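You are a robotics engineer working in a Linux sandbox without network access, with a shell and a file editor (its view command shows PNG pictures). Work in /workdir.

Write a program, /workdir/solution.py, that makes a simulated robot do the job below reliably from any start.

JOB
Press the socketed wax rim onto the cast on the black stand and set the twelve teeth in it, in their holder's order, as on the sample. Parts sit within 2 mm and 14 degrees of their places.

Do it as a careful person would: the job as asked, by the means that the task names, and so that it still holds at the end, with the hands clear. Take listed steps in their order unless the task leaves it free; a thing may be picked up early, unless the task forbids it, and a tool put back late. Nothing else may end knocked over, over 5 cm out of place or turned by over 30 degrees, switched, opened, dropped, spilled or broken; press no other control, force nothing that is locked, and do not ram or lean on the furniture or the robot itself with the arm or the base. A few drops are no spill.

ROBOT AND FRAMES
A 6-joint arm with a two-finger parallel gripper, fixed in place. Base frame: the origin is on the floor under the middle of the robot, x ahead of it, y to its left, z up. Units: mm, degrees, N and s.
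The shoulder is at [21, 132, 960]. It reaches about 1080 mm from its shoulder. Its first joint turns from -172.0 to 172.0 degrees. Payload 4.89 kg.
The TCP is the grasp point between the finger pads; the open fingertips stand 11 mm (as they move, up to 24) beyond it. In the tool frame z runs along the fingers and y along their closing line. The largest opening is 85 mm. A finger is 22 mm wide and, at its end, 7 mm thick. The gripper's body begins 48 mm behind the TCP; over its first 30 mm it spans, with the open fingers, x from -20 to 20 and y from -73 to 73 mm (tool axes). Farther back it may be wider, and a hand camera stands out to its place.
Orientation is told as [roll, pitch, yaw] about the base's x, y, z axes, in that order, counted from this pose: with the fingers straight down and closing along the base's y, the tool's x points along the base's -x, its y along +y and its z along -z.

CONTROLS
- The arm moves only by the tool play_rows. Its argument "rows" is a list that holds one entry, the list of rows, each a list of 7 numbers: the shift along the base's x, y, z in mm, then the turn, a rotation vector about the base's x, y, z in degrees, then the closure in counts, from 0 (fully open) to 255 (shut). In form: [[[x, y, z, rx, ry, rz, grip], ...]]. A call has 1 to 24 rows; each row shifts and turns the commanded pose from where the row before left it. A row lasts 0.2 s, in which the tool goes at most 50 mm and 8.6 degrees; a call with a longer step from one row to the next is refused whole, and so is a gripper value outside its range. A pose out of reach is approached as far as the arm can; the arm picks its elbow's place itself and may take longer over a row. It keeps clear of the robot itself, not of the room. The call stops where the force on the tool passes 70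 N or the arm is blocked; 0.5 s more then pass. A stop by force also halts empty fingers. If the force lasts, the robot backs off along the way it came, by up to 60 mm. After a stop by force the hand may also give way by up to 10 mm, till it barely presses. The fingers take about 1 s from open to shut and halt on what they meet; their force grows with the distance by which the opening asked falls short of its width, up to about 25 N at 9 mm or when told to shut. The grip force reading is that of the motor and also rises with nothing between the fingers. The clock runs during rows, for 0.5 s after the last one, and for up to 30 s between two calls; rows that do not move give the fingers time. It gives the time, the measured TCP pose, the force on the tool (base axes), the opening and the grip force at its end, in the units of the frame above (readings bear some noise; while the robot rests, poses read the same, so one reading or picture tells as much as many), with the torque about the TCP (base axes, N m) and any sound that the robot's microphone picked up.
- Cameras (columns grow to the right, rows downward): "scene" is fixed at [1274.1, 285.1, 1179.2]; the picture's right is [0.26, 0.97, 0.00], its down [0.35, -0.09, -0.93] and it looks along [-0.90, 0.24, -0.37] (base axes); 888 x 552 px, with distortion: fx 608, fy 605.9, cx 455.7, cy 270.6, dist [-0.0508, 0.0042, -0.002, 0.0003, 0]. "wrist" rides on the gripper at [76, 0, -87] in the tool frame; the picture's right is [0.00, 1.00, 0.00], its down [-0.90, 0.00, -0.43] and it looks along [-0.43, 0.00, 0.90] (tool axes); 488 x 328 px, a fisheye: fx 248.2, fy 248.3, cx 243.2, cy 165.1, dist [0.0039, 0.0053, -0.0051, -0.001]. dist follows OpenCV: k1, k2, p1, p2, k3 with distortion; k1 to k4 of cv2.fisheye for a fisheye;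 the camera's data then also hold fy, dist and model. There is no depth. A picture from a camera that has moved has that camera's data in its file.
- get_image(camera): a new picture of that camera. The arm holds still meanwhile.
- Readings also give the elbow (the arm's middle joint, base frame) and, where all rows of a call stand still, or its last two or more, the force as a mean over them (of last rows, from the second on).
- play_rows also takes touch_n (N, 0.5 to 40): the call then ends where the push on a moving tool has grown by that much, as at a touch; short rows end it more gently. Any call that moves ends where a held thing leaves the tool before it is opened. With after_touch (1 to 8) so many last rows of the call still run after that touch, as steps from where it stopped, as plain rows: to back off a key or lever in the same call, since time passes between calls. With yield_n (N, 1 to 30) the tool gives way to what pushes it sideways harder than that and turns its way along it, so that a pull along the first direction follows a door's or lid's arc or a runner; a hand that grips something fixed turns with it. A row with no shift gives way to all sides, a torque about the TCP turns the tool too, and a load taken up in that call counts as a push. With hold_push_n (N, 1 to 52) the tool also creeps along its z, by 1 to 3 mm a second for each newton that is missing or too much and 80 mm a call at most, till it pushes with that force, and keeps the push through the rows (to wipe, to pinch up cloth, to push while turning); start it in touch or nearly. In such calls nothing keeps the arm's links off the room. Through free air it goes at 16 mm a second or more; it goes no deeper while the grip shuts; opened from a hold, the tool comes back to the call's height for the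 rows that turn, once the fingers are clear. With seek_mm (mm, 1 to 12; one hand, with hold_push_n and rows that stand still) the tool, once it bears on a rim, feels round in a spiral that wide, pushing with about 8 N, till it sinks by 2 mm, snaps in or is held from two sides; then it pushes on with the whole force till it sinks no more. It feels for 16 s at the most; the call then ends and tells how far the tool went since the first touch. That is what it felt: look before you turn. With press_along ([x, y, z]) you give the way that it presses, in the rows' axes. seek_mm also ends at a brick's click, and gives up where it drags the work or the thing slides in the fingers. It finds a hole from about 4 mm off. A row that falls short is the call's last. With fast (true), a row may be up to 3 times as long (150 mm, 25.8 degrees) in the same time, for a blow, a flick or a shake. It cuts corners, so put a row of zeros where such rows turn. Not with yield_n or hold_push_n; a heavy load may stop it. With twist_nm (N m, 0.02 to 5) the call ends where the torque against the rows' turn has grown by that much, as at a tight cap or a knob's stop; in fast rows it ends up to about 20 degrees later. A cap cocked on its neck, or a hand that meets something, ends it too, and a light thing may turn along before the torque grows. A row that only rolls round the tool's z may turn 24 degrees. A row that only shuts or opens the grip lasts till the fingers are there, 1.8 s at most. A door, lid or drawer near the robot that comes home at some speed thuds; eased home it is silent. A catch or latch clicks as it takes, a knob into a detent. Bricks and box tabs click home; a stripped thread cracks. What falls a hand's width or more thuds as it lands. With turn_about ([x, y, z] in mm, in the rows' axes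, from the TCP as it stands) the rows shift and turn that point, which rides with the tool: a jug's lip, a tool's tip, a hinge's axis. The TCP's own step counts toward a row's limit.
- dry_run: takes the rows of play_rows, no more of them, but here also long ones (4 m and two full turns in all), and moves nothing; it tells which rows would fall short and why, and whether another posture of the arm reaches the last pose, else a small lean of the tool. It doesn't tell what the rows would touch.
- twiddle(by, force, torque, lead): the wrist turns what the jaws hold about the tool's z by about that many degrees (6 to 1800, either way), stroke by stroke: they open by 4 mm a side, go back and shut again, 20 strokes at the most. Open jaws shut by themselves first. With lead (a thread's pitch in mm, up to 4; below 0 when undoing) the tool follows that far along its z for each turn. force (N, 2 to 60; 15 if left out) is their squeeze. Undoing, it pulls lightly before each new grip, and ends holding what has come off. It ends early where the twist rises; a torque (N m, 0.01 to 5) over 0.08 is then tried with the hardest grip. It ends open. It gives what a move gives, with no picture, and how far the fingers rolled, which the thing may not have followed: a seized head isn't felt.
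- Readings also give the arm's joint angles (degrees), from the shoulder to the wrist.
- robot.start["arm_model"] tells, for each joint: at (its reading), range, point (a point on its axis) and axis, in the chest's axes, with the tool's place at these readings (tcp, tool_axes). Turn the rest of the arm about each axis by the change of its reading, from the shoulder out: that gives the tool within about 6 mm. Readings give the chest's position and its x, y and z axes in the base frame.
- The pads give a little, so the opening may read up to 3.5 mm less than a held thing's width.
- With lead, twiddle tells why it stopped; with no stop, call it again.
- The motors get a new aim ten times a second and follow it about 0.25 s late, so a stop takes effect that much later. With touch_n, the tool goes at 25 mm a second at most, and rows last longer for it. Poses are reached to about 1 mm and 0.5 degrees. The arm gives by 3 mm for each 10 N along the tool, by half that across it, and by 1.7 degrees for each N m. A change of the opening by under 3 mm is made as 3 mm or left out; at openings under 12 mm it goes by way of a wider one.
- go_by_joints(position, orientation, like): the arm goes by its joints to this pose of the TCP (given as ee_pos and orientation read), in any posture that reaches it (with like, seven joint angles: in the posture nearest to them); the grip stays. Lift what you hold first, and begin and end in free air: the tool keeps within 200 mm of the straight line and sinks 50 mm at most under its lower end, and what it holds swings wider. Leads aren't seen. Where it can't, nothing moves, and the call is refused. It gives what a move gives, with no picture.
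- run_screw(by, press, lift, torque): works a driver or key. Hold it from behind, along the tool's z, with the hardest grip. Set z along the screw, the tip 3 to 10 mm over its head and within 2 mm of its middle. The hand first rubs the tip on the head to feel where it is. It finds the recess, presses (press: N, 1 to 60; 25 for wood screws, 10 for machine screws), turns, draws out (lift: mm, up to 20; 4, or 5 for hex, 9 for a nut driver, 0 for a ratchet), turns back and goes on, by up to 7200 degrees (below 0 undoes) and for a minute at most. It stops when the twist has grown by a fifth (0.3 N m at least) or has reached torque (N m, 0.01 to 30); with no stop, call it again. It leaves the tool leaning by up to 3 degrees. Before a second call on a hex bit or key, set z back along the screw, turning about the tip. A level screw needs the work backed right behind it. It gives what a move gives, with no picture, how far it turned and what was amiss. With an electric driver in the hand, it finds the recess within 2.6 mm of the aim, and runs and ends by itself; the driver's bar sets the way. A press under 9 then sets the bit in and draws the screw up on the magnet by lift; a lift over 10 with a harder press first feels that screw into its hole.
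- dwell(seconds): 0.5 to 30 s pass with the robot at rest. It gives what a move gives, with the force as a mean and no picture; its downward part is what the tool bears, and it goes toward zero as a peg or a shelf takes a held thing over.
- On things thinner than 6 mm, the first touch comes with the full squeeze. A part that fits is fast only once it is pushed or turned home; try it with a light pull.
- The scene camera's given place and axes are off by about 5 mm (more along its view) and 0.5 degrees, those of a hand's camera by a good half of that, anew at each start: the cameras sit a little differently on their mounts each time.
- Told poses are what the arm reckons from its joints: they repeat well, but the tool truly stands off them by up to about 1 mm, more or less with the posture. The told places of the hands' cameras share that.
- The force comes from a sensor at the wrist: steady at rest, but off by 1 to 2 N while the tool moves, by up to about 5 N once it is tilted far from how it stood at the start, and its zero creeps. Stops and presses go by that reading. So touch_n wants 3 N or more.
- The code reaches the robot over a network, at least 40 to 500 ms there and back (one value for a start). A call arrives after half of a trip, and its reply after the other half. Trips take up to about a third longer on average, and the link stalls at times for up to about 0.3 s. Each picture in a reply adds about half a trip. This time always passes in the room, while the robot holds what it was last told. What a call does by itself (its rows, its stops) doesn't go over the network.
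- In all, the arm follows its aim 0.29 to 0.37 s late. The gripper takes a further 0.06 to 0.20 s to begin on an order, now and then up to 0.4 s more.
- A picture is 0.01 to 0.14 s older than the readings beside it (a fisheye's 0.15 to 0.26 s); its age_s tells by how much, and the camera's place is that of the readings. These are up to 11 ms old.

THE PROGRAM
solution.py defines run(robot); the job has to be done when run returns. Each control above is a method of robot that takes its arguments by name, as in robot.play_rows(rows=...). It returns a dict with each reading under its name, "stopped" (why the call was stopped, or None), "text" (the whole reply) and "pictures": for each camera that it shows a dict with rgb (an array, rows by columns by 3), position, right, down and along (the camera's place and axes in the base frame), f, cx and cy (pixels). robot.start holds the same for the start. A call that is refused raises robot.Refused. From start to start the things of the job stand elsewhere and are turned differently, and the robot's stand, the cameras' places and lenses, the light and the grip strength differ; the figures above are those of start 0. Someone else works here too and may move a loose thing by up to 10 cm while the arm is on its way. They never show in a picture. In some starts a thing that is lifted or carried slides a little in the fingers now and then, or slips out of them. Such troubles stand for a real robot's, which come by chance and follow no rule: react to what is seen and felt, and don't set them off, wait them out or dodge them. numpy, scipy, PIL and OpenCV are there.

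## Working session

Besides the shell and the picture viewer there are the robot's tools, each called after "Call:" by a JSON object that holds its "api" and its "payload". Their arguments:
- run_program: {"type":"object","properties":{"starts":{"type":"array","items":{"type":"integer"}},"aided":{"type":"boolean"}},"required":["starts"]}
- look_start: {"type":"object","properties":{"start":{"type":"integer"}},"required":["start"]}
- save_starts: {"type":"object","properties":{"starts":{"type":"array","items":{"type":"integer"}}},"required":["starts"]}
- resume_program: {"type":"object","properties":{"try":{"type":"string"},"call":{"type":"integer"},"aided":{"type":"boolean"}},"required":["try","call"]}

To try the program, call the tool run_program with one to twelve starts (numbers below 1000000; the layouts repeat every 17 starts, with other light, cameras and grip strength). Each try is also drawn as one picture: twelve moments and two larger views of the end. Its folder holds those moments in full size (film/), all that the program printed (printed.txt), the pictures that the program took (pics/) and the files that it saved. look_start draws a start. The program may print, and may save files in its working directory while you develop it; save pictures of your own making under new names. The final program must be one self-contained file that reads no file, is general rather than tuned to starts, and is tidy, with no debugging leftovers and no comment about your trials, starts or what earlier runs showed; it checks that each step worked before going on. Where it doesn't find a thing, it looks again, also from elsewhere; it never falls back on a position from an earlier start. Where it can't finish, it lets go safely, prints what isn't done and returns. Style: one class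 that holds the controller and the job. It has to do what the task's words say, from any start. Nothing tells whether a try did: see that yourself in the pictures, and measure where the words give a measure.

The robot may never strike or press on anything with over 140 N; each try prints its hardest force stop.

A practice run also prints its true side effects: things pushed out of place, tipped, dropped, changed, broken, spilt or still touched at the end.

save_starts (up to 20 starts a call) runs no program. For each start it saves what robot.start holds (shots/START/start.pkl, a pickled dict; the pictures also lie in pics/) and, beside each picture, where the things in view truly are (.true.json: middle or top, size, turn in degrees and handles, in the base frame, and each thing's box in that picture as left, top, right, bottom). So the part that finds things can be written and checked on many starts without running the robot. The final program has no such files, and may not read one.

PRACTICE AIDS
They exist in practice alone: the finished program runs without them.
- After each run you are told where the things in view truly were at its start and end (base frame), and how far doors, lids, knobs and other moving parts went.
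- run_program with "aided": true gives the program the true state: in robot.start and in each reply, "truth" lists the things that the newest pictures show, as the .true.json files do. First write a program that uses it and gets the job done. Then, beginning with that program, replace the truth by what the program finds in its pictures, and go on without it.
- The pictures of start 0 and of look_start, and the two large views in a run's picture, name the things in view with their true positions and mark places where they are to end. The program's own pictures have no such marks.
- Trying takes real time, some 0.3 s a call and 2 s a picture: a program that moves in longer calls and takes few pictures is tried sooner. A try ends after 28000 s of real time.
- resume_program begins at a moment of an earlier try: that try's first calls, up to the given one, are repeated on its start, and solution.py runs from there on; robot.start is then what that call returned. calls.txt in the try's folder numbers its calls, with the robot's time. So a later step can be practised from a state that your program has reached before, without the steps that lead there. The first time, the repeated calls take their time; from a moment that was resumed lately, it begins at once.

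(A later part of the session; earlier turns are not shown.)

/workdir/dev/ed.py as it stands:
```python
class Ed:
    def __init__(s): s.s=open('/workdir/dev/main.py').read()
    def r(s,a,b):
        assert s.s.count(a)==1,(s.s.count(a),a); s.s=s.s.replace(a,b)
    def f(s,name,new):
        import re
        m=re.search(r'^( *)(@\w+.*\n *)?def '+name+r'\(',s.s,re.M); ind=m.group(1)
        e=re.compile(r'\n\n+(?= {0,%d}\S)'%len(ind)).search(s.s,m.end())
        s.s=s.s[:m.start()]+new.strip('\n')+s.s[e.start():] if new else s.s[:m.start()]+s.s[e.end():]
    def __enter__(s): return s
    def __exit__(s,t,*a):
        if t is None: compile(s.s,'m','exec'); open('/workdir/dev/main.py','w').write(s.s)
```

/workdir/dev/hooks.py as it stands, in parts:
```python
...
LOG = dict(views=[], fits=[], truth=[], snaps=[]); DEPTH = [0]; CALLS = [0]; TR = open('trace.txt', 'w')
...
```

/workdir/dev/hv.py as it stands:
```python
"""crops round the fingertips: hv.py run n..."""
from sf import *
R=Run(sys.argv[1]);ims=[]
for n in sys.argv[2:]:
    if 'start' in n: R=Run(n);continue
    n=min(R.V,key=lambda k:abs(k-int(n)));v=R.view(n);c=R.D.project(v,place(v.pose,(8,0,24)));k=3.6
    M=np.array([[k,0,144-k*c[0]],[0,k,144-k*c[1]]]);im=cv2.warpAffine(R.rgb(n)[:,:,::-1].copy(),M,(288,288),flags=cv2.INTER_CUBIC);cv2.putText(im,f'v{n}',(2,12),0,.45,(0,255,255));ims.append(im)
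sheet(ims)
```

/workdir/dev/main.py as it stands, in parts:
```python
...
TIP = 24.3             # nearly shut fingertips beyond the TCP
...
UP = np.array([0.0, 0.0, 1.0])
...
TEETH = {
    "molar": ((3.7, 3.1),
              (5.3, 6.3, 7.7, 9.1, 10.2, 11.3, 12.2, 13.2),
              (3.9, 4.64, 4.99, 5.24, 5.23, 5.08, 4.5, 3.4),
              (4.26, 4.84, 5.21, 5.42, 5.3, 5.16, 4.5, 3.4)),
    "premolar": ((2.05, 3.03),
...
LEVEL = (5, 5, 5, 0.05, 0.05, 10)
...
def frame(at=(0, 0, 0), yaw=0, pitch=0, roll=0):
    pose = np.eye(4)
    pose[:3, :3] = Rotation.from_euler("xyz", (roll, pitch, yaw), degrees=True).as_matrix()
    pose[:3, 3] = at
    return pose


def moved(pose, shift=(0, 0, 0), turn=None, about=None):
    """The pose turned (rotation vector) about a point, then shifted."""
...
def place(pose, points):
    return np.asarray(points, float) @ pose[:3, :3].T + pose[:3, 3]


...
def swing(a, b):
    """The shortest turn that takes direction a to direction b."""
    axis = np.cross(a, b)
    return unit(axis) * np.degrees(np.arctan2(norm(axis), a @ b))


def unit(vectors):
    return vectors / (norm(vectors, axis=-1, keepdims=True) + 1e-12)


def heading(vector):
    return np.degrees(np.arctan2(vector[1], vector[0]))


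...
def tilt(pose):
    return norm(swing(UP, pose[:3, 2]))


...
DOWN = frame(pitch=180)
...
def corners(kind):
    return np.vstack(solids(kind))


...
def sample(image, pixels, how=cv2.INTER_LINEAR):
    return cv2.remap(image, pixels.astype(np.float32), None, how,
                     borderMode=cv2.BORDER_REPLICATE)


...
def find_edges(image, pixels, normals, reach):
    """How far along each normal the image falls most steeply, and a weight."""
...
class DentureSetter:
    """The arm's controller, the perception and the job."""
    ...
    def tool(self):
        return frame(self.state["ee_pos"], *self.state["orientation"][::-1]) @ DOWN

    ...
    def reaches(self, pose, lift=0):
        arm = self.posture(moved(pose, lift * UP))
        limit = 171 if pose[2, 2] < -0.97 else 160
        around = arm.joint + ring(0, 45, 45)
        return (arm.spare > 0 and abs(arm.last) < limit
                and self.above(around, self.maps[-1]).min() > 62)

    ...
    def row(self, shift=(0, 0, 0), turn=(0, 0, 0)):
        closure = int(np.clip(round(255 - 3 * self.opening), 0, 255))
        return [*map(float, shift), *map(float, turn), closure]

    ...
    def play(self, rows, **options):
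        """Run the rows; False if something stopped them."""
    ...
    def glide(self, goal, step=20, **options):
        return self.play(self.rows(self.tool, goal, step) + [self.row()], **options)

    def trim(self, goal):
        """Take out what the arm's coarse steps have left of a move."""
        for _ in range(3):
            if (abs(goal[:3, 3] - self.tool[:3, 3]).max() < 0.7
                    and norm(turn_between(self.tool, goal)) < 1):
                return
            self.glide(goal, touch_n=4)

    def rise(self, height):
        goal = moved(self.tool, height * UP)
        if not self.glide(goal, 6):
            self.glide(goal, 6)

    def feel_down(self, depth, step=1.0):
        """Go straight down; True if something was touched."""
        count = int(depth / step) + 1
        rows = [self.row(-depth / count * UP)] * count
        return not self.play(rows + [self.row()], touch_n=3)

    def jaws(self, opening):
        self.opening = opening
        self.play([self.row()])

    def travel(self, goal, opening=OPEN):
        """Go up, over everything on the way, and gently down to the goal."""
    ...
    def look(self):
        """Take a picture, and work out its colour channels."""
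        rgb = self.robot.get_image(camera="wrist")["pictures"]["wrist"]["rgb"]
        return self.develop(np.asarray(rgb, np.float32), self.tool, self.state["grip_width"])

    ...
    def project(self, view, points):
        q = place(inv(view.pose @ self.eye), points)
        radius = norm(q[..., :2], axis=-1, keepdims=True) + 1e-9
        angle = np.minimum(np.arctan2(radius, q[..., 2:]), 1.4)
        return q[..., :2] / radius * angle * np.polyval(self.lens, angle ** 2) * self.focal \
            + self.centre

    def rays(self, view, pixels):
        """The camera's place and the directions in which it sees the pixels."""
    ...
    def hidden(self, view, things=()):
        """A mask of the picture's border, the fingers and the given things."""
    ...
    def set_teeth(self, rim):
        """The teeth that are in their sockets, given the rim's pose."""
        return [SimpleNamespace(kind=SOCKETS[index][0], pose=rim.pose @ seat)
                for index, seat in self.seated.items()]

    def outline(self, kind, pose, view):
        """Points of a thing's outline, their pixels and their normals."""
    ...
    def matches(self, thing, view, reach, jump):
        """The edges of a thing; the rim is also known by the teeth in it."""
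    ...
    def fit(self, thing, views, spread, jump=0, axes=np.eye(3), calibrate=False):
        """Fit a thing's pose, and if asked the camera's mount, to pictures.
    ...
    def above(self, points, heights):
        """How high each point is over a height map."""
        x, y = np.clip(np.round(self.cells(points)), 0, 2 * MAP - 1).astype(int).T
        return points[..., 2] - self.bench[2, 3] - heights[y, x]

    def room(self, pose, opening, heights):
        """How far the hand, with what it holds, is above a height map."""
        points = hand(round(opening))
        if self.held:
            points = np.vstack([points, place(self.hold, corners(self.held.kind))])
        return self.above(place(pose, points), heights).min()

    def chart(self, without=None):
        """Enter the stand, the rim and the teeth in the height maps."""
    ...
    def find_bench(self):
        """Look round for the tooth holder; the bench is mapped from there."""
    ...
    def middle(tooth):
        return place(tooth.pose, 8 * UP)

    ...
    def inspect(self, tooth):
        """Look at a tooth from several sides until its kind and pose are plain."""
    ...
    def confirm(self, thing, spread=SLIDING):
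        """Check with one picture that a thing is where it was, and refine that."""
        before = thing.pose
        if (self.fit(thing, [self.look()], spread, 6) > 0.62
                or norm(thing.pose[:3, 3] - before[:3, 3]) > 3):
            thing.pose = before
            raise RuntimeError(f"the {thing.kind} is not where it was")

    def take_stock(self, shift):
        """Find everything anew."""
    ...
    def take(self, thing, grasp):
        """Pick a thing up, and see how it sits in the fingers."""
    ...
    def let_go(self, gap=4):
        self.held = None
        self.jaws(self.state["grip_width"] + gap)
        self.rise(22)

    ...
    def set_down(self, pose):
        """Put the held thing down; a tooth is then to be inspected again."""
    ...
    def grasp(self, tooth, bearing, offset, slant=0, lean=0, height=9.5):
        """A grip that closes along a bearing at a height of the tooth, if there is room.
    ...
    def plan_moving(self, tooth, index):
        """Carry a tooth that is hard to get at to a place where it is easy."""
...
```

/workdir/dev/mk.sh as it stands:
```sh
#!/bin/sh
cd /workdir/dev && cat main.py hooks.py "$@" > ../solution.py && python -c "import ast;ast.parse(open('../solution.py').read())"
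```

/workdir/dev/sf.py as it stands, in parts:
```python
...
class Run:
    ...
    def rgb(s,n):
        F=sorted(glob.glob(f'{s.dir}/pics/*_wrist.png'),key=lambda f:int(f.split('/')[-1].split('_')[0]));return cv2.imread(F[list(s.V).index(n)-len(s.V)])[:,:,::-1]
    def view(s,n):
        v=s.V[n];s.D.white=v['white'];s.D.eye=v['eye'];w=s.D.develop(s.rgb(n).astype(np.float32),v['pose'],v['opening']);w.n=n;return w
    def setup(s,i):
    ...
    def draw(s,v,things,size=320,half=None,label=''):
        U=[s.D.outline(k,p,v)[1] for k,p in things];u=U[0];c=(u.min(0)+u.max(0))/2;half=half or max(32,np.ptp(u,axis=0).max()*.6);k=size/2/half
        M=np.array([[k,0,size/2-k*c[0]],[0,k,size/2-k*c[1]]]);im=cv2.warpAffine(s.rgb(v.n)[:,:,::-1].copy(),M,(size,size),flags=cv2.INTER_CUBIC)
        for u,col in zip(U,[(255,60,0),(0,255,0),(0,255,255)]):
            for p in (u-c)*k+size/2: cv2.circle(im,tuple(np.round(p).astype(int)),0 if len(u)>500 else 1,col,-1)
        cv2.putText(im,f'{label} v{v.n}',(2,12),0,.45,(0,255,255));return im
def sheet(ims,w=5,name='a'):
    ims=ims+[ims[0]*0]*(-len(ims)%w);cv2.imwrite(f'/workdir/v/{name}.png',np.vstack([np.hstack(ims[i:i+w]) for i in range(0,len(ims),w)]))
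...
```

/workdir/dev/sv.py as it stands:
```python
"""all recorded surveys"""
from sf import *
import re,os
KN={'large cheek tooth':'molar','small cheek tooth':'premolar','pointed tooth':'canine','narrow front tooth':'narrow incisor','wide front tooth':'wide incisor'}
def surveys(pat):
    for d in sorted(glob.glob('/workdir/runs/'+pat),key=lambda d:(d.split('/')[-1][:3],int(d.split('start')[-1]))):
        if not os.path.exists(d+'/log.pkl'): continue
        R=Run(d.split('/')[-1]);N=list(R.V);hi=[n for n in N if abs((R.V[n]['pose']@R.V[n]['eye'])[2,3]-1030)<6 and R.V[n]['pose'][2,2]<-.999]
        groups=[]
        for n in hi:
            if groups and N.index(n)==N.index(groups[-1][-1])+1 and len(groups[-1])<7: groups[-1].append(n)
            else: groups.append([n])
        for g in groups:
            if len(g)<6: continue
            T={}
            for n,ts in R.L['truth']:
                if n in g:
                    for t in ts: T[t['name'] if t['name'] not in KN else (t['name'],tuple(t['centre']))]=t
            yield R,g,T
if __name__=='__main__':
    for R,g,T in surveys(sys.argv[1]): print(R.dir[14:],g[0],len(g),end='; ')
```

View /workdir/v/a.png

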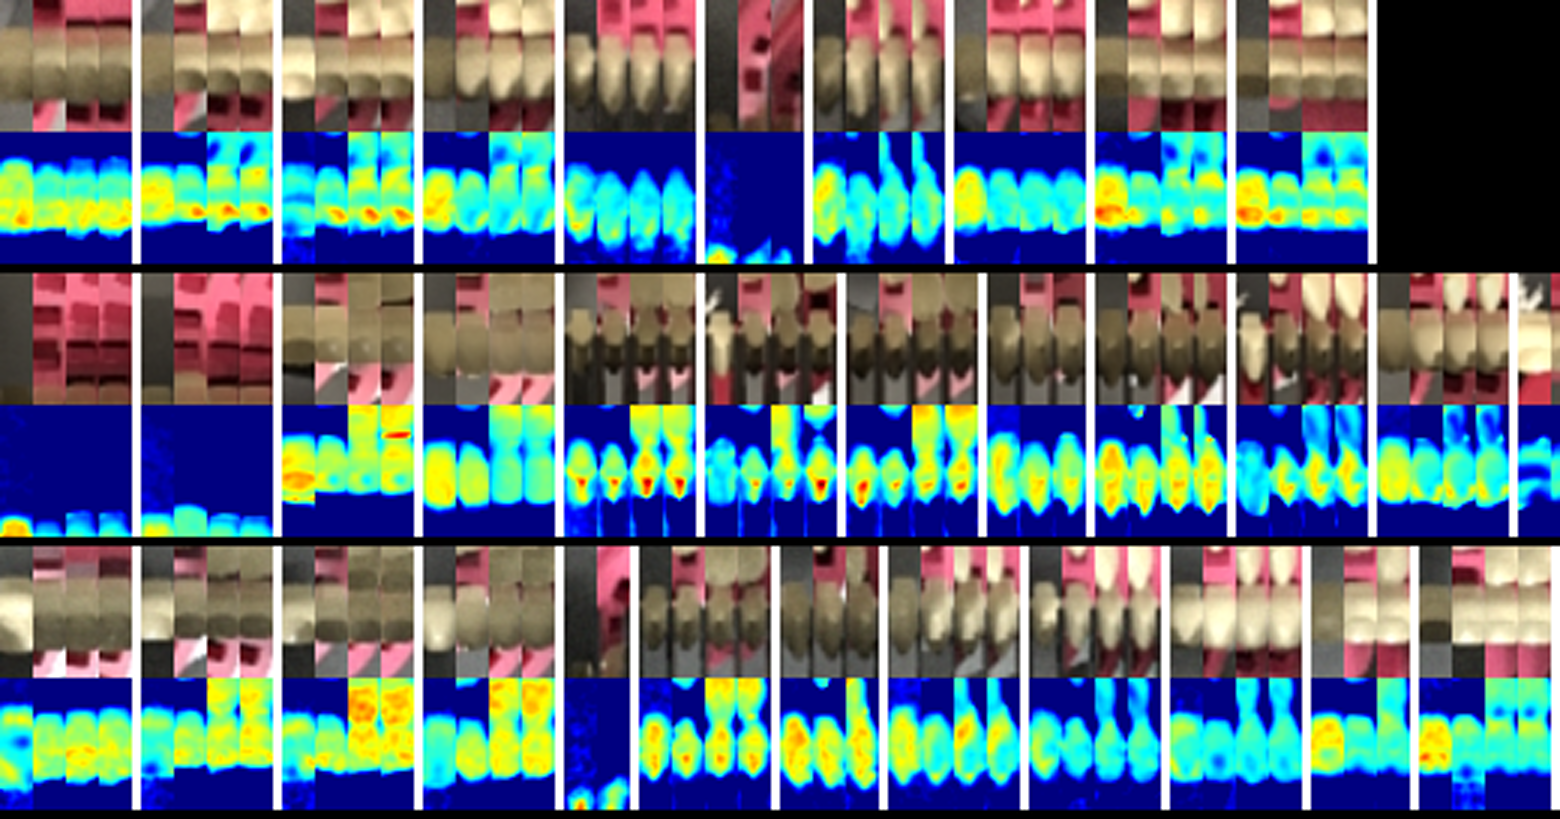

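```bash
cd /workdir/dev; for r in 019_start0 019_start4; do grep -B3 -E "!! the .*(incisor|molar) (slipped|could not)" ../runs/$r/trace.txt | grep -E "~" | cut -c1-150; done; grep -B4 -E "!! the .* was not gripped" ../runs/019_start4/trace.txt | grep -E "~" | cut -c1-120 | awk 'NR%2==1'; python hv.py 019_start4 536 749 829 1061 1212 1275 1544 1839 2226 2579 019_start0 608 672 736 019_start6 586
```

```text
 381     ~   [724.3, 538.8, 819.8] F [-0.6, -1.1, 0.0] w 4.8 21.5
 382     ~ stopped in row 5: the held thing left the tool; the commande  [724.4, 539.0, 839.1] F [-0.6, -1.2, -0.3] w 1.9 0.0
 609     ~ stopped in row 15: the held thing left the tool; the command ['heard: thud'] [563.1, 600.8, 902.0] F [-0.3, -1.9, 0.4] w 4.0 0.0
 757     ~ stopped in row 12: the held thing left the tool; the command ['heard: thud'] [643.2, 556.0, 901.9] F [-0.2, -0.9, -1.3] w 1.9 0.0
 748     ~   [495.4, 648.8, 801.2] F [0.7, 0.6, -1.3] w 4.8 34.2
 749     ~ stopped in row 5: the held thing left the tool; the commande  [495.4, 648.9, 820.6] F [0.4, 0.8, -1.7] w 1.9 0.1
1063     ~ stopped in row 11: the held thing left the tool; the command ['heard: thud, thud'] [459.7, 676.6, 907.1] F [-1.3, -0.1, -2.1] w 1.9 0.0
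1214     ~ stopped in row 18: the held thing left the tool; the command ['heard: thud'] [532.4, 665.6, 909.2] F [-1.8, 0.3, -2.2] w 2.9 0.0
1278      ~ stopped in row 8: the held thing left the tool; the commande  [570.4, 660.2, 817.2] F [-0.3, 0.7, -1.0] w 1.9 0.0
1841     ~ stopped in row 4: the held thing left the tool; the commande  [575.1, 665.1, 899.1] F [-1.4, 0.9, -1.7] w 4.5 0.1
2226     ~ stopped in row 24: the held thing left the tool; the command  [570.8, 662.6, 898.7] F [-0.4, 0.6, -1.8] w 2.9 0.1
2363     ~   [493.4, 558.9, 804.2] F [1.1, 1.0, -0.7] w 9.1 25.7
2365     ~ stopped in row 24: the held thing left the tool; the command  [509.3, 597.1, 894.3] F [1.0, 0.6, -0.4] w 5.1 0.6
2582      ~ stopped in row 5: the held thing left the tool; the commande  [575.8, 663.8, 824.2] F [-0.1, 1.0, -1.5] w 6.1 0.0
 787     ~   [493.2, 648.3, 802.8] F [0.2, 1.8, 1.7] w 1.6 29.9
1172     ~   [477.0, 668.0, 800.9] F [-1.4, -0.5, -2.0] w 1.3 0.0
2000     ~   [510.8, 632.0, 802.6] F [-0.8, -0.9, -1.0] w 5.1 0.1
2928     ~   [500.0, 612.9, 802.6] F [-1.1, 0.2, -2.9] w 5.1 0.1
3045     ~   [503.9, 614.4, 802.7] F [-1.6, 0.2, -2.4] w 5.6 0.0
```

View /workdir/v/a.png

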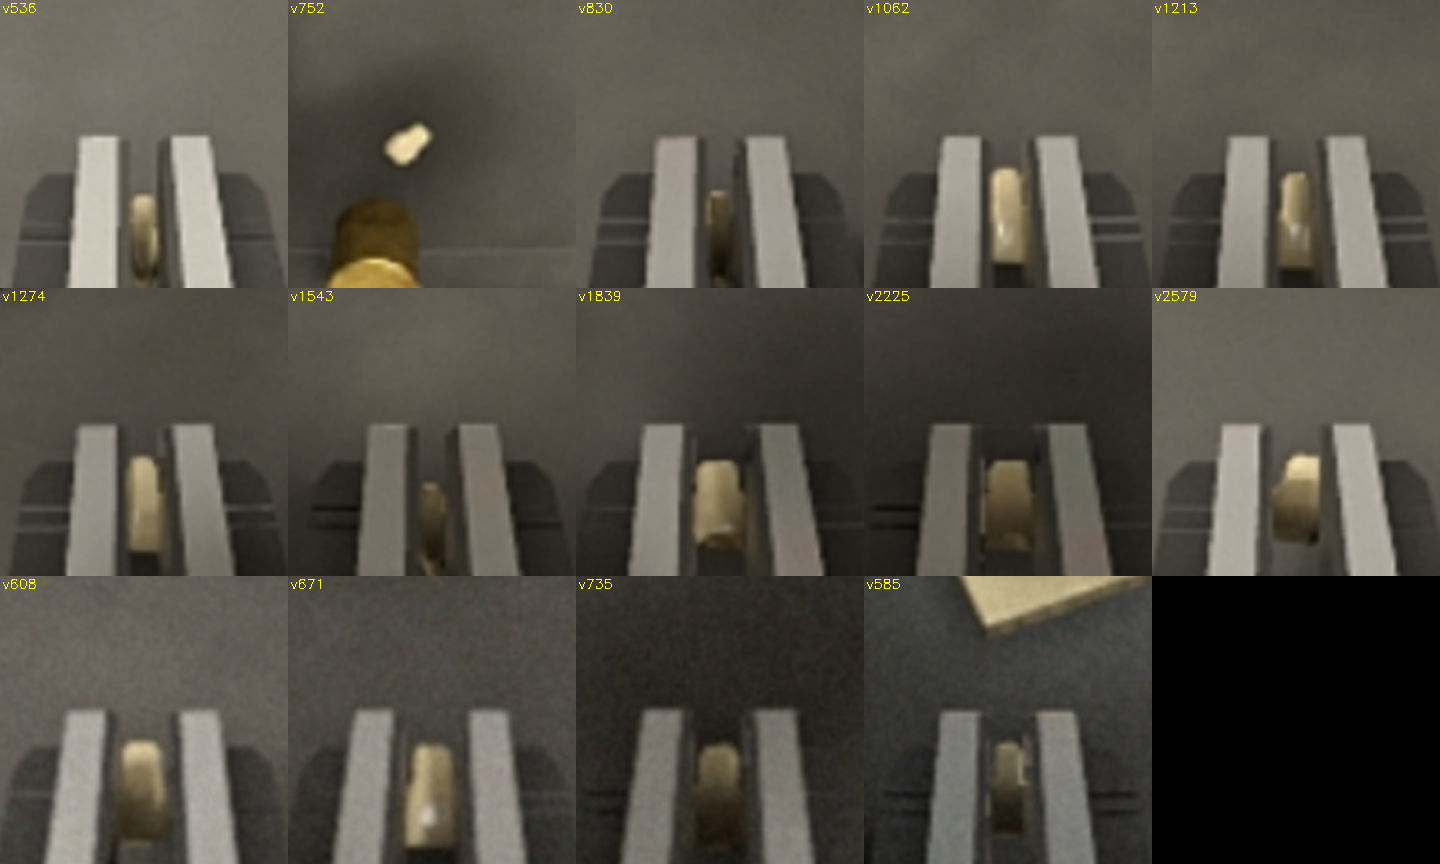

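```bash
cd /workdir/dev; cat > x1.py <<'EOF'
def job(self):
    self.find_bench(); self.take_stock(0)
    T0 = {tuple(t['centre']): t for _, ts in LOG['truth'][-8:] for t in ts if t['name'].endswith('tooth') and t['tilt'] > 45}
    self.rim.pose = self.rim.pose
    for c in list(T0)[:2]:
        tooth = min(self.loose, key=lambda t: norm(self.middle(t) - c)); self.inspect(tooth)
        hs = (8.6, 10.0) if tooth.kind == 'premolar' else (10.4, 9.0)
        for h, short in product(hs, (1.5, 2.5, 4.2)):
          try:
            for k in range(2):
                self.chart(without=tooth)
                across = unit(np.cross(tooth.pose[:3, 2], UP))
                hh = 6.3 if 'incisor' in tooth.kind and abs(across @ tooth.pose[:3, 1]) > .7 else h
                G = [self.grasp(tooth, heading(s * across), -11, 56, 0, hh) for s in (1, -1)]
                G = [g for g in G if g and g.pose[:3, 2] @ tooth.pose[:3, 2] < 0]
                if G: break
                plan = self.plan_moving(tooth, 4); self.take(tooth, plan.grasp); self.set_down(plan.goal); tooth = self.loose[-1]; self.inspect(tooth)
            g = G[0]; rel = inv(tooth.pose) @ g.pose
            self.travel(moved(g.pose, 20 * UP), g.opening); self.confirm(tooth); goal = tooth.pose @ rel
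            self.glide(moved(goal, 2 * UP), 3, touch_n=3); self.trim(moved(goal, 2 * UP)); self.feel_down(6)
            self.jaws(g.widths[1] - short); W = [(self.state['grip_width'], self.state['finger_force'])]
            self.rise(8); n1 = self.look().n
            for k in range(3):
                self.play([self.row((0, 0, 6), (0, 0, 5)), self.row((0, 0, -6), (0, 0, -5))] * 12); W.append((self.state['grip_width'], self.state['finger_force']))
            n2 = self.look().n
            print(tooth.kind, round(tilt(tooth.pose)), (across @ tooth.pose[:3, :3]).round(1), 'h', hh, 'short', short, W, n1, n2)
            self.feel_down(14); self.let_go(6); self.inspect(tooth)
          except Exception as e:
            print('err', repr(e)); self.let_go(6); break
DentureSetter.run = job
EOF
./mk.sh x1.py
```

```text
(no output)
```

Call:
{"api": "run_program", "payload": {"starts": [4], "aided": true}}

```text
start 4: the program ran to its end; ended at 960 s after 389 calls; force stops 0; side effects: none; picture: runs/020_start4/film.png
truly, at the start (base frame, mm): cast stand middle [599.0, 506.0, 809.0], turned -47.0 degrees; large cheek tooth middle [508.0, 539.0, 787.0], turned 144.0 degrees; small cheek tooth middle [503.0, 643.0, 787.0], turned 40.0 degrees; small cheek tooth middle [540.0, 680.0, 787.0], turned 71.0 degrees; pointed tooth middle [788.0, 456.0, 788.0], turned 69.0 degrees; wide front tooth middle [502.0, 571.0, 788.0], turned -19.0 degrees; wide front tooth middle [543.0, 573.0, 788.0], turned 89.0 degrees; pointed tooth middle [455.0, 603.0, 788.0], turned 145.0 degrees; small cheek tooth middle [792.0, 548.0, 787.0], turned 60.0 degrees; small cheek tooth middle [608.0, 626.0, 783.0], turned 123.0 degrees; large cheek tooth middle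 [806.0, 436.0, 787.0], turned 66.0 degrees; socketed wax rim middle [408.0, 644.0, 788.0], turned -49.0 degrees
truly, at the end (base frame, mm): cast stand middle [599.0, 506.0, 809.0], turned -47.0 degrees; large cheek tooth middle [508.0, 539.0, 787.0], turned 144.0 degrees; small cheek tooth middle [503.0, 643.0, 787.0], turned 40.0 degrees; small cheek tooth middle [540.0, 680.0, 787.0], turned 71.0 degrees; pointed tooth middle [788.0, 456.0, 788.0], turned 69.0 degrees; wide front tooth middle [502.0, 571.0, 788.0], turned -19.0 degrees; wide front tooth middle [543.0, 573.0, 788.0], turned 89.0 degrees; pointed tooth middle [455.0, 603.0, 788.0], turned 145.0 degrees; small cheek tooth middle [792.0, 548.0, 787.0], turned 60.0 degrees; small cheek tooth middle [552.0, 621.0, 783.0], turned 132.0 degrees; large cheek tooth middle [806.0, 436.0, 787.0], turned 66.0 degrees; socketed wax rim middle [408.0, 644.0, 788.0], turned -49.0 degrees; tooth holder middle [693.0, 584.0, 786.0], turned -44.0 degrees; tall snuffing thimble middle [629.0, 757.0, 797.0], turned -45.0 degrees; sponge middle [746.0, 676.0, 796.0]; sample denture middle [710.0, 400.0, 803.0], turned -49.0 degrees
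truly, parts that move: curing box door turns from 0 (shut) to 115 (open) degrees: 0 at the start, 0 to 0 on the way, 0 at the end; start button slides from 0 (shut) to 3 (open) mm: -0 at the start, -0 to -0 on the way, -0 at the end; top drawer slides from 0 (shut) to 320 (open) mm: 0 at the start, 0 to 0 on the way, 0 at the end; kitchen scale tare button slides from 0 (shut) to 2 (open) mm: -0 at the start, -0 to -0 on the way, -0 at the end; tooth box lid turns from 0 (shut) to 170 (open) degrees: -0 at the start, -0 to -0 on the way, -0 at the end
narrow incisor 100 [-1.  -0.3 -0. ] h 10.4 short 1.5 [(6.4, 4.0), (6.4, 4.0), (6.4, 4.6), (6.4, 4.2)] 71 75
narrow incisor 100 [-1.  -0.3  0. ] h 10.4 short 2.5 [(6.4, 35.7), (6.4, 35.6), (6.4, 36.1), (6.4, 35.7)] 95 99
narrow incisor 100 [-1.  -0.3 -0. ] h 10.4 short 4.2 [(6.4, 35.8), (6.4, 35.8), (6.4, 34.7), (6.4, 35.7)] 120 124
narrow incisor 100 [-1.  -0.3 -0. ] h 9.0 short 1.5 [(6.4, 0.0), (6.4, 0.2), (6.4, 0.4), (6.4, 0.2)] 143 147
narrow incisor 100 [-1.  -0.3 -0. ] h 9.0 short 2.5 [(6.4, 34.8), (6.4, 34.7), (6.4, 35.0), (6.4, 34.9)] 166 170
narrow incisor 101 [-1.  -0.2  0. ] h 9.0 short 4.2 [(6.4, 35.7), (6.4, 36.0), (6.4, 35.7), (6.4, 35.8)] 190 194
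premolar 80 [-0. -1. -0.] h 8.6 short 1.5 [(9.1, 22.8), (9.1, 22.9), (9.1, 22.6), (9.1, 23.3)] 247 251
premolar 80 [-0. -1.  0.] h 8.6 short 2.5 [(9.1, 23.7), (9.1, 24.0), (9.1, 23.9), (9.1, 23.9)] 272 276
premolar 81 [-0. -1. -0.] h 8.6 short 4.2 [(9.1, 24.9), (9.1, 24.9), (9.1, 24.8), (9.1, 25.7)] 297 301
premolar 80 [-0. -1. -0.] h 10.0 short 1.5 [(8.8, 2.0), (8.8, 2.1), (8.8, 2.2), (8.8, 1.6)] 323 327
premolar 80 [-0. -1. -0.] h 10.0 short 2.5 [(8.8, 23.2), (8.8, 22.3), (8.8, 22.3), (8.8, 22.6)] 348 352
premolar 80 [-0. -1. -0.] h 10.0 short 4.2 [(8.8, 25.6), (8.8, 26.0), (8.8, 26.2), (8.8, 25.8)] 373 377
calls 389 clock 959.6 cpu 16
```

```bash
cd /workdir/dev; python - <<'EOF'
from sf import *
R=Run('020_start4');ims=[]
for a,b in ((71,75),(95,99),(120,124),(143,147),(166,170),(190,194),(247,251),(297,301),(323,327),(373,377)):
    v=R.view(a);x,y=np.round(R.D.project(v,place(v.pose,(-7,0,23)))).astype(int)
    ims.append(cv2.resize(np.hstack([R.rgb(n)[y-25:y+25,x-10:x+10,::-1] for n in (a,b)]+[np.full((50,2,3),255,np.uint8)]),None,fx=6,fy=6,interpolation=cv2.INTER_CUBIC))
sheet(ims)
EOF
```

```text
(no output)
```

View /workdir/v/a.png

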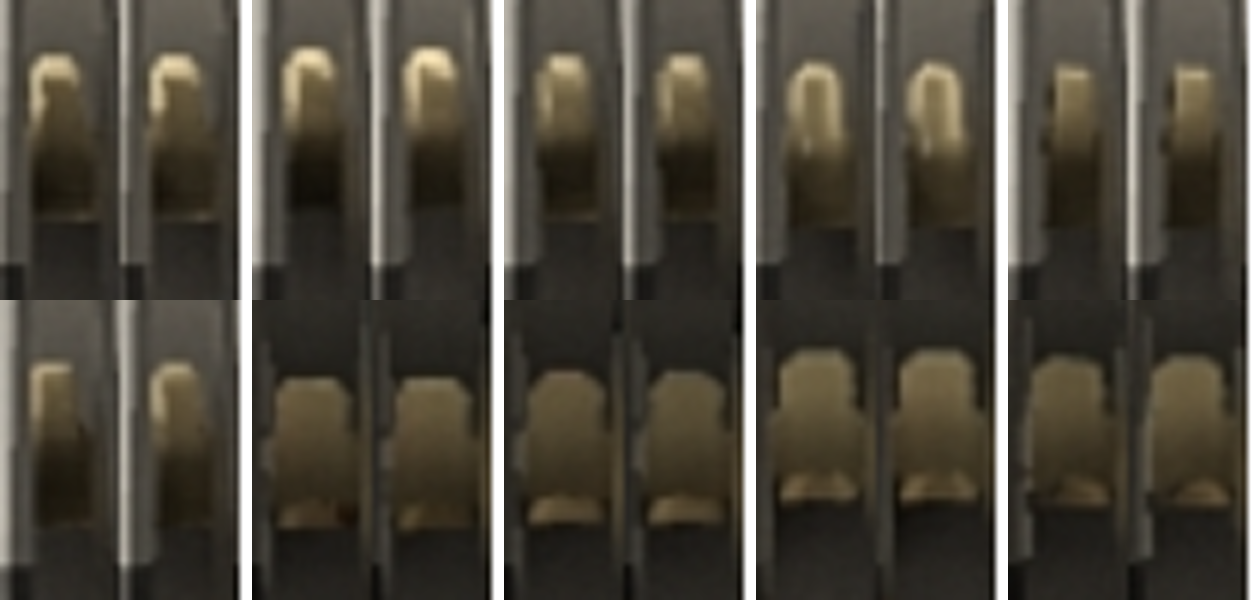

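```bash
cd /workdir/dev; for r in 019_start0 019_start6; do grep -B10 -m1 "rim is not where" ../runs/$r/trace.txt | grep -E "<rim" | cut -c1-170; done; for r in 0 4 6; do grep -E "fit#.*<rim.*\(v[0-9]+\)" ../runs/019_start$r/trace.txt | grep -oE "misfit [0-9.]+" | cut -d' ' -f2 | sort -n | tail -12 | tr '\n' ' '; echo; done; grep -B2 -m1 "molar is not where" ../runs/019_start6/trace.txt | cut -c1-170
```

```text
 799    fit#130 <rim [643.22 475.95 845.68] yaw 179.5 tilt 0.0> (v799) misfit 0.29 d [0.51 0.17 0.  ] [-0.   0.  -0.1] 
 801    fit#133 <rim [642.76 474.48 845.68] yaw 175.6 tilt 0.0> (v801) misfit 0.80 d [-0.46 -1.47 -0.  ] [ 0.  -0.  -3.9] 
 365    fit#110 <rim [702.78 373.18 846.02] yaw -109.6 tilt 0.3> (v365) misfit 1.00 d [0. 0. 0.] [0. 0. 0.] 
0.28 0.28 0.28 0.29 0.29 0.29 0.29 0.30 0.31 0.32 0.33 0.80 
0.33 0.34 0.34 0.34 0.34 0.35 0.35 0.35 0.35 0.36 0.37 0.37 
0.29 0.30 0.30 0.31 0.31 0.31 0.31 0.34 0.34 0.34 0.35 1.00 
 200   confirm <molar [770.24 429.92 780.58] yaw 125.4 tilt 0.2> (3,3,0.02,0.05,0.05,0.50)
 201    fit#8 <molar [770.14 434.77 780.58] yaw 125.4 tilt 0.2> (v201) misfit 0.80 d [-0.11  4.84  0.  ] [-0. -0.  0.] 
 201    !! the molar is not where it was
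```

```bash
cd /workdir/dev; python - <<'EOF'
from sf import *
ims=[]
for r,i in (('019_start0',130),('019_start0',133),('019_start6',110)):
    R=Run(r);f,V=R.setup(i);D=R.D;D.hold=inv(V[0].pose)@D.held.pose
    ims.append(R.draw(V[0],[('rim',f['before']),('crowns',f['before'])],480,80))
    t=SimpleNamespace(kind='rim',pose=f['before']);print([len(x) for x in D.matches(t,V[0],3,6)][:1],[len(x) for x in D.matches(t,V[0],3,0)][:1])
sheet(ims,3)
EOF
```

```text
[58] [202]
[22] [145]
[] [175]
```

View /workdir/v/a.png

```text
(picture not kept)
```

```bash
cd /workdir/dev; python - <<'EOF'
from sf import *
for r in ('019_start0','019_start4','019_start6'):
    R=Run(r);S=R.L['snaps'];out=[]
    for s,s2 in zip(S,S[1:]+[(99999,)]):
        if s[1][0]!='take' or s[1][1].kind=='rim' or tilt(s[1][1].pose)>45: continue
        F=[f for f in R.L['fits'] if s[0]<f['views'][0]<=s2[0] and f['a'][0][0]==0.08][:2]
        if F: out.append(s[1][1].kind[:3]+' '+' '.join(f"{(inv(R.V[f['views'][0]]['pose'])@f['pose'])[1,3]:.2f}({f['misfit']*100:.0f})" for f in F))
    print(r,'; '.join(out))
EOF
```

```text
019_start0 mol -0.20(34) -0.27(34); pre -0.03(47) -0.18(49); pre -0.05(28) -0.05(42); can -0.09(47) 0.01(55); wid -0.25(51) -0.30(41); wid -0.06(58); wid -0.39(52) -0.65(41); wid 0.06(56) -0.22(41); can 0.05(45) -0.14(36); pre -0.15(33) -0.16(37); pre -0.06(46) -0.05(33); mol -0.07(35) -0.29(34)
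019_start4 mol -0.35(37) -0.27(35); pre -0.19(43) 0.52(45); pre 0.01(40) -0.14(50); can -0.16(44) -0.16(49); nar -0.13(42) -0.08(60); nar -0.26(50) -0.27(68); nar 0.21(51) -0.01(67); wid -0.02(47) -0.19(52); wid 0.06(42) -0.08(56); nar -0.20(35) -0.24(53); can -0.14(45) -0.12(32); pre -0.07(42) 0.00(37); mol -0.15(38) -0.07(24)
019_start6 mol -0.07(22) 0.09(65); pre 0.04(26) 0.08(58); pre -0.12(35) -0.38(62); can -0.04(29) -0.05(53); nar 0.23(41) -0.03(29); nar 0.10(45) 0.02(52); wid -0.40(48) -0.46(52); wid -0.04(37) -0.09(42); nar 0.13(54) -0.08(40); can -0.10(60) -0.04(33); pre -0.04(51) -0.00(34); pre -0.17(55) -0.22(47); mol -0.03(21) -0.05(34)
```

```bash
cd /workdir/dev; cat > e9.py <<'EOF'
from ed import Ed
with Ed() as e:
    e.f('best_shift','''
def best_shift(outlines, reach):
    """The shift that puts outlines on the most contrast, and that contrast."""
    ticks = np.arange(-reach, reach + 1)
    shifts = np.stack(np.meshgrid(ticks, ticks), -1).reshape(-1, 1, 2)
    fall = np.hstack([sample(image, pixels + shifts - 1.5 * normals)
                      - sample(image, pixels + shifts + 1.5 * normals)
                      for image, _, pixels, normals in outlines])
    score = np.clip(fall, -30, 30).mean(1) - 0.1 * norm(shifts[:, 0], axis=1)
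    return shifts[np.argmax(score), 0], score.max()
''')
    e.f('edges','''
    def visible(self, thing, view):
        """The unhidden outlines of a thing, each with the channel that shows it.

        The rim is also known by the crowns of the teeth in it.
        """
        held = [] if self.held is thing else [self.held]
        teeth = self.set_teeth(thing if thing.kind == "rim" else self.rim)
        parts = [(thing.kind, held + teeth, 0)]
        if thing.kind == "rim" and teeth:
            parts.append(("crowns", held, thing.pose[2, 3] + 2))
        elif thing.kind in TEETH and self.rim_fast and self.middle(thing)[2] > self.rim.pose[2, 3]:
            parts = [(thing.kind, held + teeth, self.rim.pose[2, 3] + 0.8)]
        outlines = []
        for kind, others, lowest in parts:
            points, pixels, normals = self.outline(kind, thing.pose, view)
            covered = sample(self.hidden(view, others), pixels[None], cv2.INTER_NEAREST)[0]
            seen = (covered == 0) & (points[:, 2] > lowest)
            if seen.sum() >= 8:
                outlines.append((getattr(view, kind, view.tooth),
                                 points[seen], pixels[seen], normals[seen]))
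        return outlines
''')
    e.f('matches','''
    def matches(self, thing, view, reach, jump):
        """Match the visible outline of a thing to the picture.

        Gives the outline's points, the normals of the planes of sight through
        their edges (scaled to pixels a mm), their misses and their weights.
        """
        outlines = self.visible(thing, view)
        shift = best_shift(outlines, jump)[0] if jump and outlines else np.zeros(2)
        found = []
        for image, points, pixels, normals in outlines:
            miss, weight = find_edges(image, pixels + shift, normals, reach)
            origin, sight = self.rays(view, pixels)
            along = self.rays(view, pixels + normals[:, ::-1] * (1, -1))[1]
            across = self.rays(view, pixels + normals)[1]
            planes = unit(np.cross(sight, along))
            planes /= ((planes * across).sum(1) * norm(points - origin, axis=1))[:, None]
            found.append((points, planes, miss + normals @ shift, weight))
        return [np.concatenate(column) for column in zip(*found)]
''')
    e.f('find_yaw','''
    def find_yaw(self, thing, view):
        """Find how the cast or the rim is turned, from a picture from above."""
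        trials = [SimpleNamespace(kind=thing.kind, pose=frame(thing.pose[:3, 3], yaw))
                  for yaw in range(0, 360, 5)]
        trials.sort(key=lambda trial: -best_shift(self.visible(trial, view), 24)[1])
        thing.pose = min(trials[:8], key=lambda trial: self.fit(trial, [view], LEVEL, 24)).pose
''')
    e.f('check_hold','''
    def check_hold(self, view):
        """Measure the held thing; a tooth counts as slid only if that is plain."""
        thing, axes = self.held, self.tool[:3, :3]
        if thing is self.rim:
            if self.fit(thing, [view], (2, 1, 2, 3, 3, 3), 8, axes) > 0.75:
                raise RuntimeError("the rim does not sit well in the fingers")
        else:
            before = thing.pose
            unmoved = self.fit(thing, [view], (0.2, 0.3, 0.2, 1.2, 0.4, 0.3), 1, axes)
            thing.pose = before
            if self.fit(thing, [view], (1, 0.3, 1, 1.2, 4, 0.5), 8, axes) > min(0.35, unmoved - 0.2):
                thing.pose = before
        self.hold = inv(self.tool) @ thing.pose
''')
    e.r("        self.first_hold = self.hold\n","")
    e.r("self.held = self.hold = self.first_hold = None","self.held = self.hold = None")
    e.r('''            view = self.look()
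            self.check_hold(view)
''','''            view = self.look()
            if self.held.pose[2, 3] > self.rim.pose[2, 3] + 10:
                self.check_hold(view)
''')
    e.f('grasp','''
    def grasp(self, tooth, bearing, offset, slant=0, lean=0):
        """A grip on a tooth's widest part, closing along a bearing, if there is room.

        The offset is the tooth's place along the pads' end; the slant turns
        the tool about the closing line and the lean tips it toward the robot.
        """
        standing = tilt(tooth.pose) < 45
        closing = frame(yaw=bearing)[:3, 0]
        spans = [place(tooth.pose, corners(tooth.kind)) @ frame(yaw=bearing + skew)[:3, 0]
                 for skew in range(-36, 37, 12)]
        width, least = np.ptp(spans[3]), min(map(np.ptp, spans))
        height = widest(tooth.kind, closing @ tooth.pose[:3, :2]) - 1.2
        contact = place(tooth.pose, height * UP)
        contact += closing * (spans[3].min() + width / 2 - contact @ closing)
        depth, shallowest = (height - 5.2, abs(slant) / 20) if standing else (4.5, 1.3)
        pose = frame(contact - depth * UP, bearing - 90, slant) @ DOWN @ frame((-offset, 0, -TIP))
        if standing and tilt(tooth.pose) > 3:
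            pose = moved(pose, turn=swing(UP, tooth.pose[:3, 2]), about=contact)
        pose = moved(pose, turn=lean * unit(np.cross(contact - self.base, UP)), about=contact)
        if not self.reaches(pose, 22):
            return None
        options = []
        for (risk, heights), gap in product(zip((3, 1, 0), self.maps), (7, 4)):
            lift = max(0, 0.3 - self.room(pose, width + gap, heights))
            if depth - lift >= shallowest:
                options.append(SimpleNamespace(
                    pose=moved(pose, lift * UP), opening=width + gap, widths=(least, width),
                    low=not standing and lift > 0, square=True,
                    cost=risk + (gap < 7) + 1.5 * lift + lean / 2))
        return min(options, key=lambda option: option.cost, default=None)
''')
    e.r('''def box(x, y, z, step):''','''def widest(kind, direction):
    """The height at which a tooth is widest in a direction across it."""
    points = corners(kind)
    return np.average(points[:, 2], weights=np.exp(points[:, :2] @ unit(direction) / 0.1))


def box(x, y, z, step):''')
    e.r('''        across = unit(np.cross(tooth.pose[:3, 2], UP))
        _, heights, *halves = TEETH[tooth.kind]
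        halves = np.array(halves[int(abs(across @ tooth.pose[:3, 1]) > 0.7)])
        height = min(np.array(heights)[halves > 0.94 * halves.max()].max(), 11.3)
''','')
    e.r("for side, slant in product((1, -1), (-44, -38, 44, 50, 56, 62)):","for side, slant in product((90, -90), (-44, -38, 44, 50, 56, 62)):")
    e.r("self.grasp(tooth, heading(side * across), -11 * np.sign(slant), slant, 0, height)","self.grasp(tooth, heading(tooth.pose[:3, 2]) + side, -11 * np.sign(slant), slant)")
EOF
python e9.py; python t8.py '019_start0' | cut -c5-80 | sed 's/sample [0-9]*//; s/start//' | paste - - - ; python t9.py | sed 's/ [0-9]*:set[012]\.[0-9]//g; s/ at\[[^]]*\]//g'
```

```text
0 4 rim 1 dz -0 cast 3  [0.35, 0.36]	0 46 rim 1 dz -0 cast 3  [0.35, 0.36]	0 88 rim 1 dz -0 cast 3  [0.36, 0.36]
0 384 rim 3 dz -0  [0.18, 0.32]	0 422 rim 2 dz -0  [0.17, 0.32]	0 460 the wax rim was not found [0.18, 0.21]
0 474 rim 2 dz -0  [0.18, 0.33]	0 512 rim 3 dz -0  [0.18, 0.32]	0 550 rim 2 dz -0  [0.17, 0.32]
0 611 rim 3 dz -0  [0.17, 0.32]	0 759 rim 3 dz -0  [0.17, 0.32]	0 803 rim 2 dz -0  [0.17, 0.31]
0 936 rim 3 dz -0  [0.18, 0.32]	0 974 rim 2 dz -0  [0.18, 0.31]	0 1012 the wax rim was not found [0.18, 0.21]
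0 1026 rim 3 dz -0  [0.17, 0.32]	0 1065 rim 4 dz -0  [0.17, 0.32]	0 1106 rim 3 dz -0  [0.18, 0.31]Traceback (most recent call last):
  File "/workdir/dev/t9.py", line 24, in <module>
    if s not in (5,6,10): print(s,*play(scene(s)),flush=True)
                                   ~~~~^^^^^^^^^^
  File "/workdir/dev/t9.py", line 9, in play
    try: p=D.choose(index)
           ~~~~~~~~^^^^^^^
  File "/workdir/dev/main.py", line 1421, in choose
    plans.append(planner(tooth, index))
                 ~~~~~~~^^^^^^^^^^^^^^
  File "/workdir/dev/main.py", line 1340, in plan_moving
    for grasp in self.rough_grasps(tooth, lean):
                 ~~~~~~~~~~~~~~~~~^^^^^^^^^^^^^
  File "/workdir/dev/main.py", line 1328, in rough_grasps
    grasp = self.grasp(tooth, along + turn, offset, slant, lean, 8.7)
TypeError: DentureSetter.grasp() takes from 4 to 6 positional arguments but 7 were given
```

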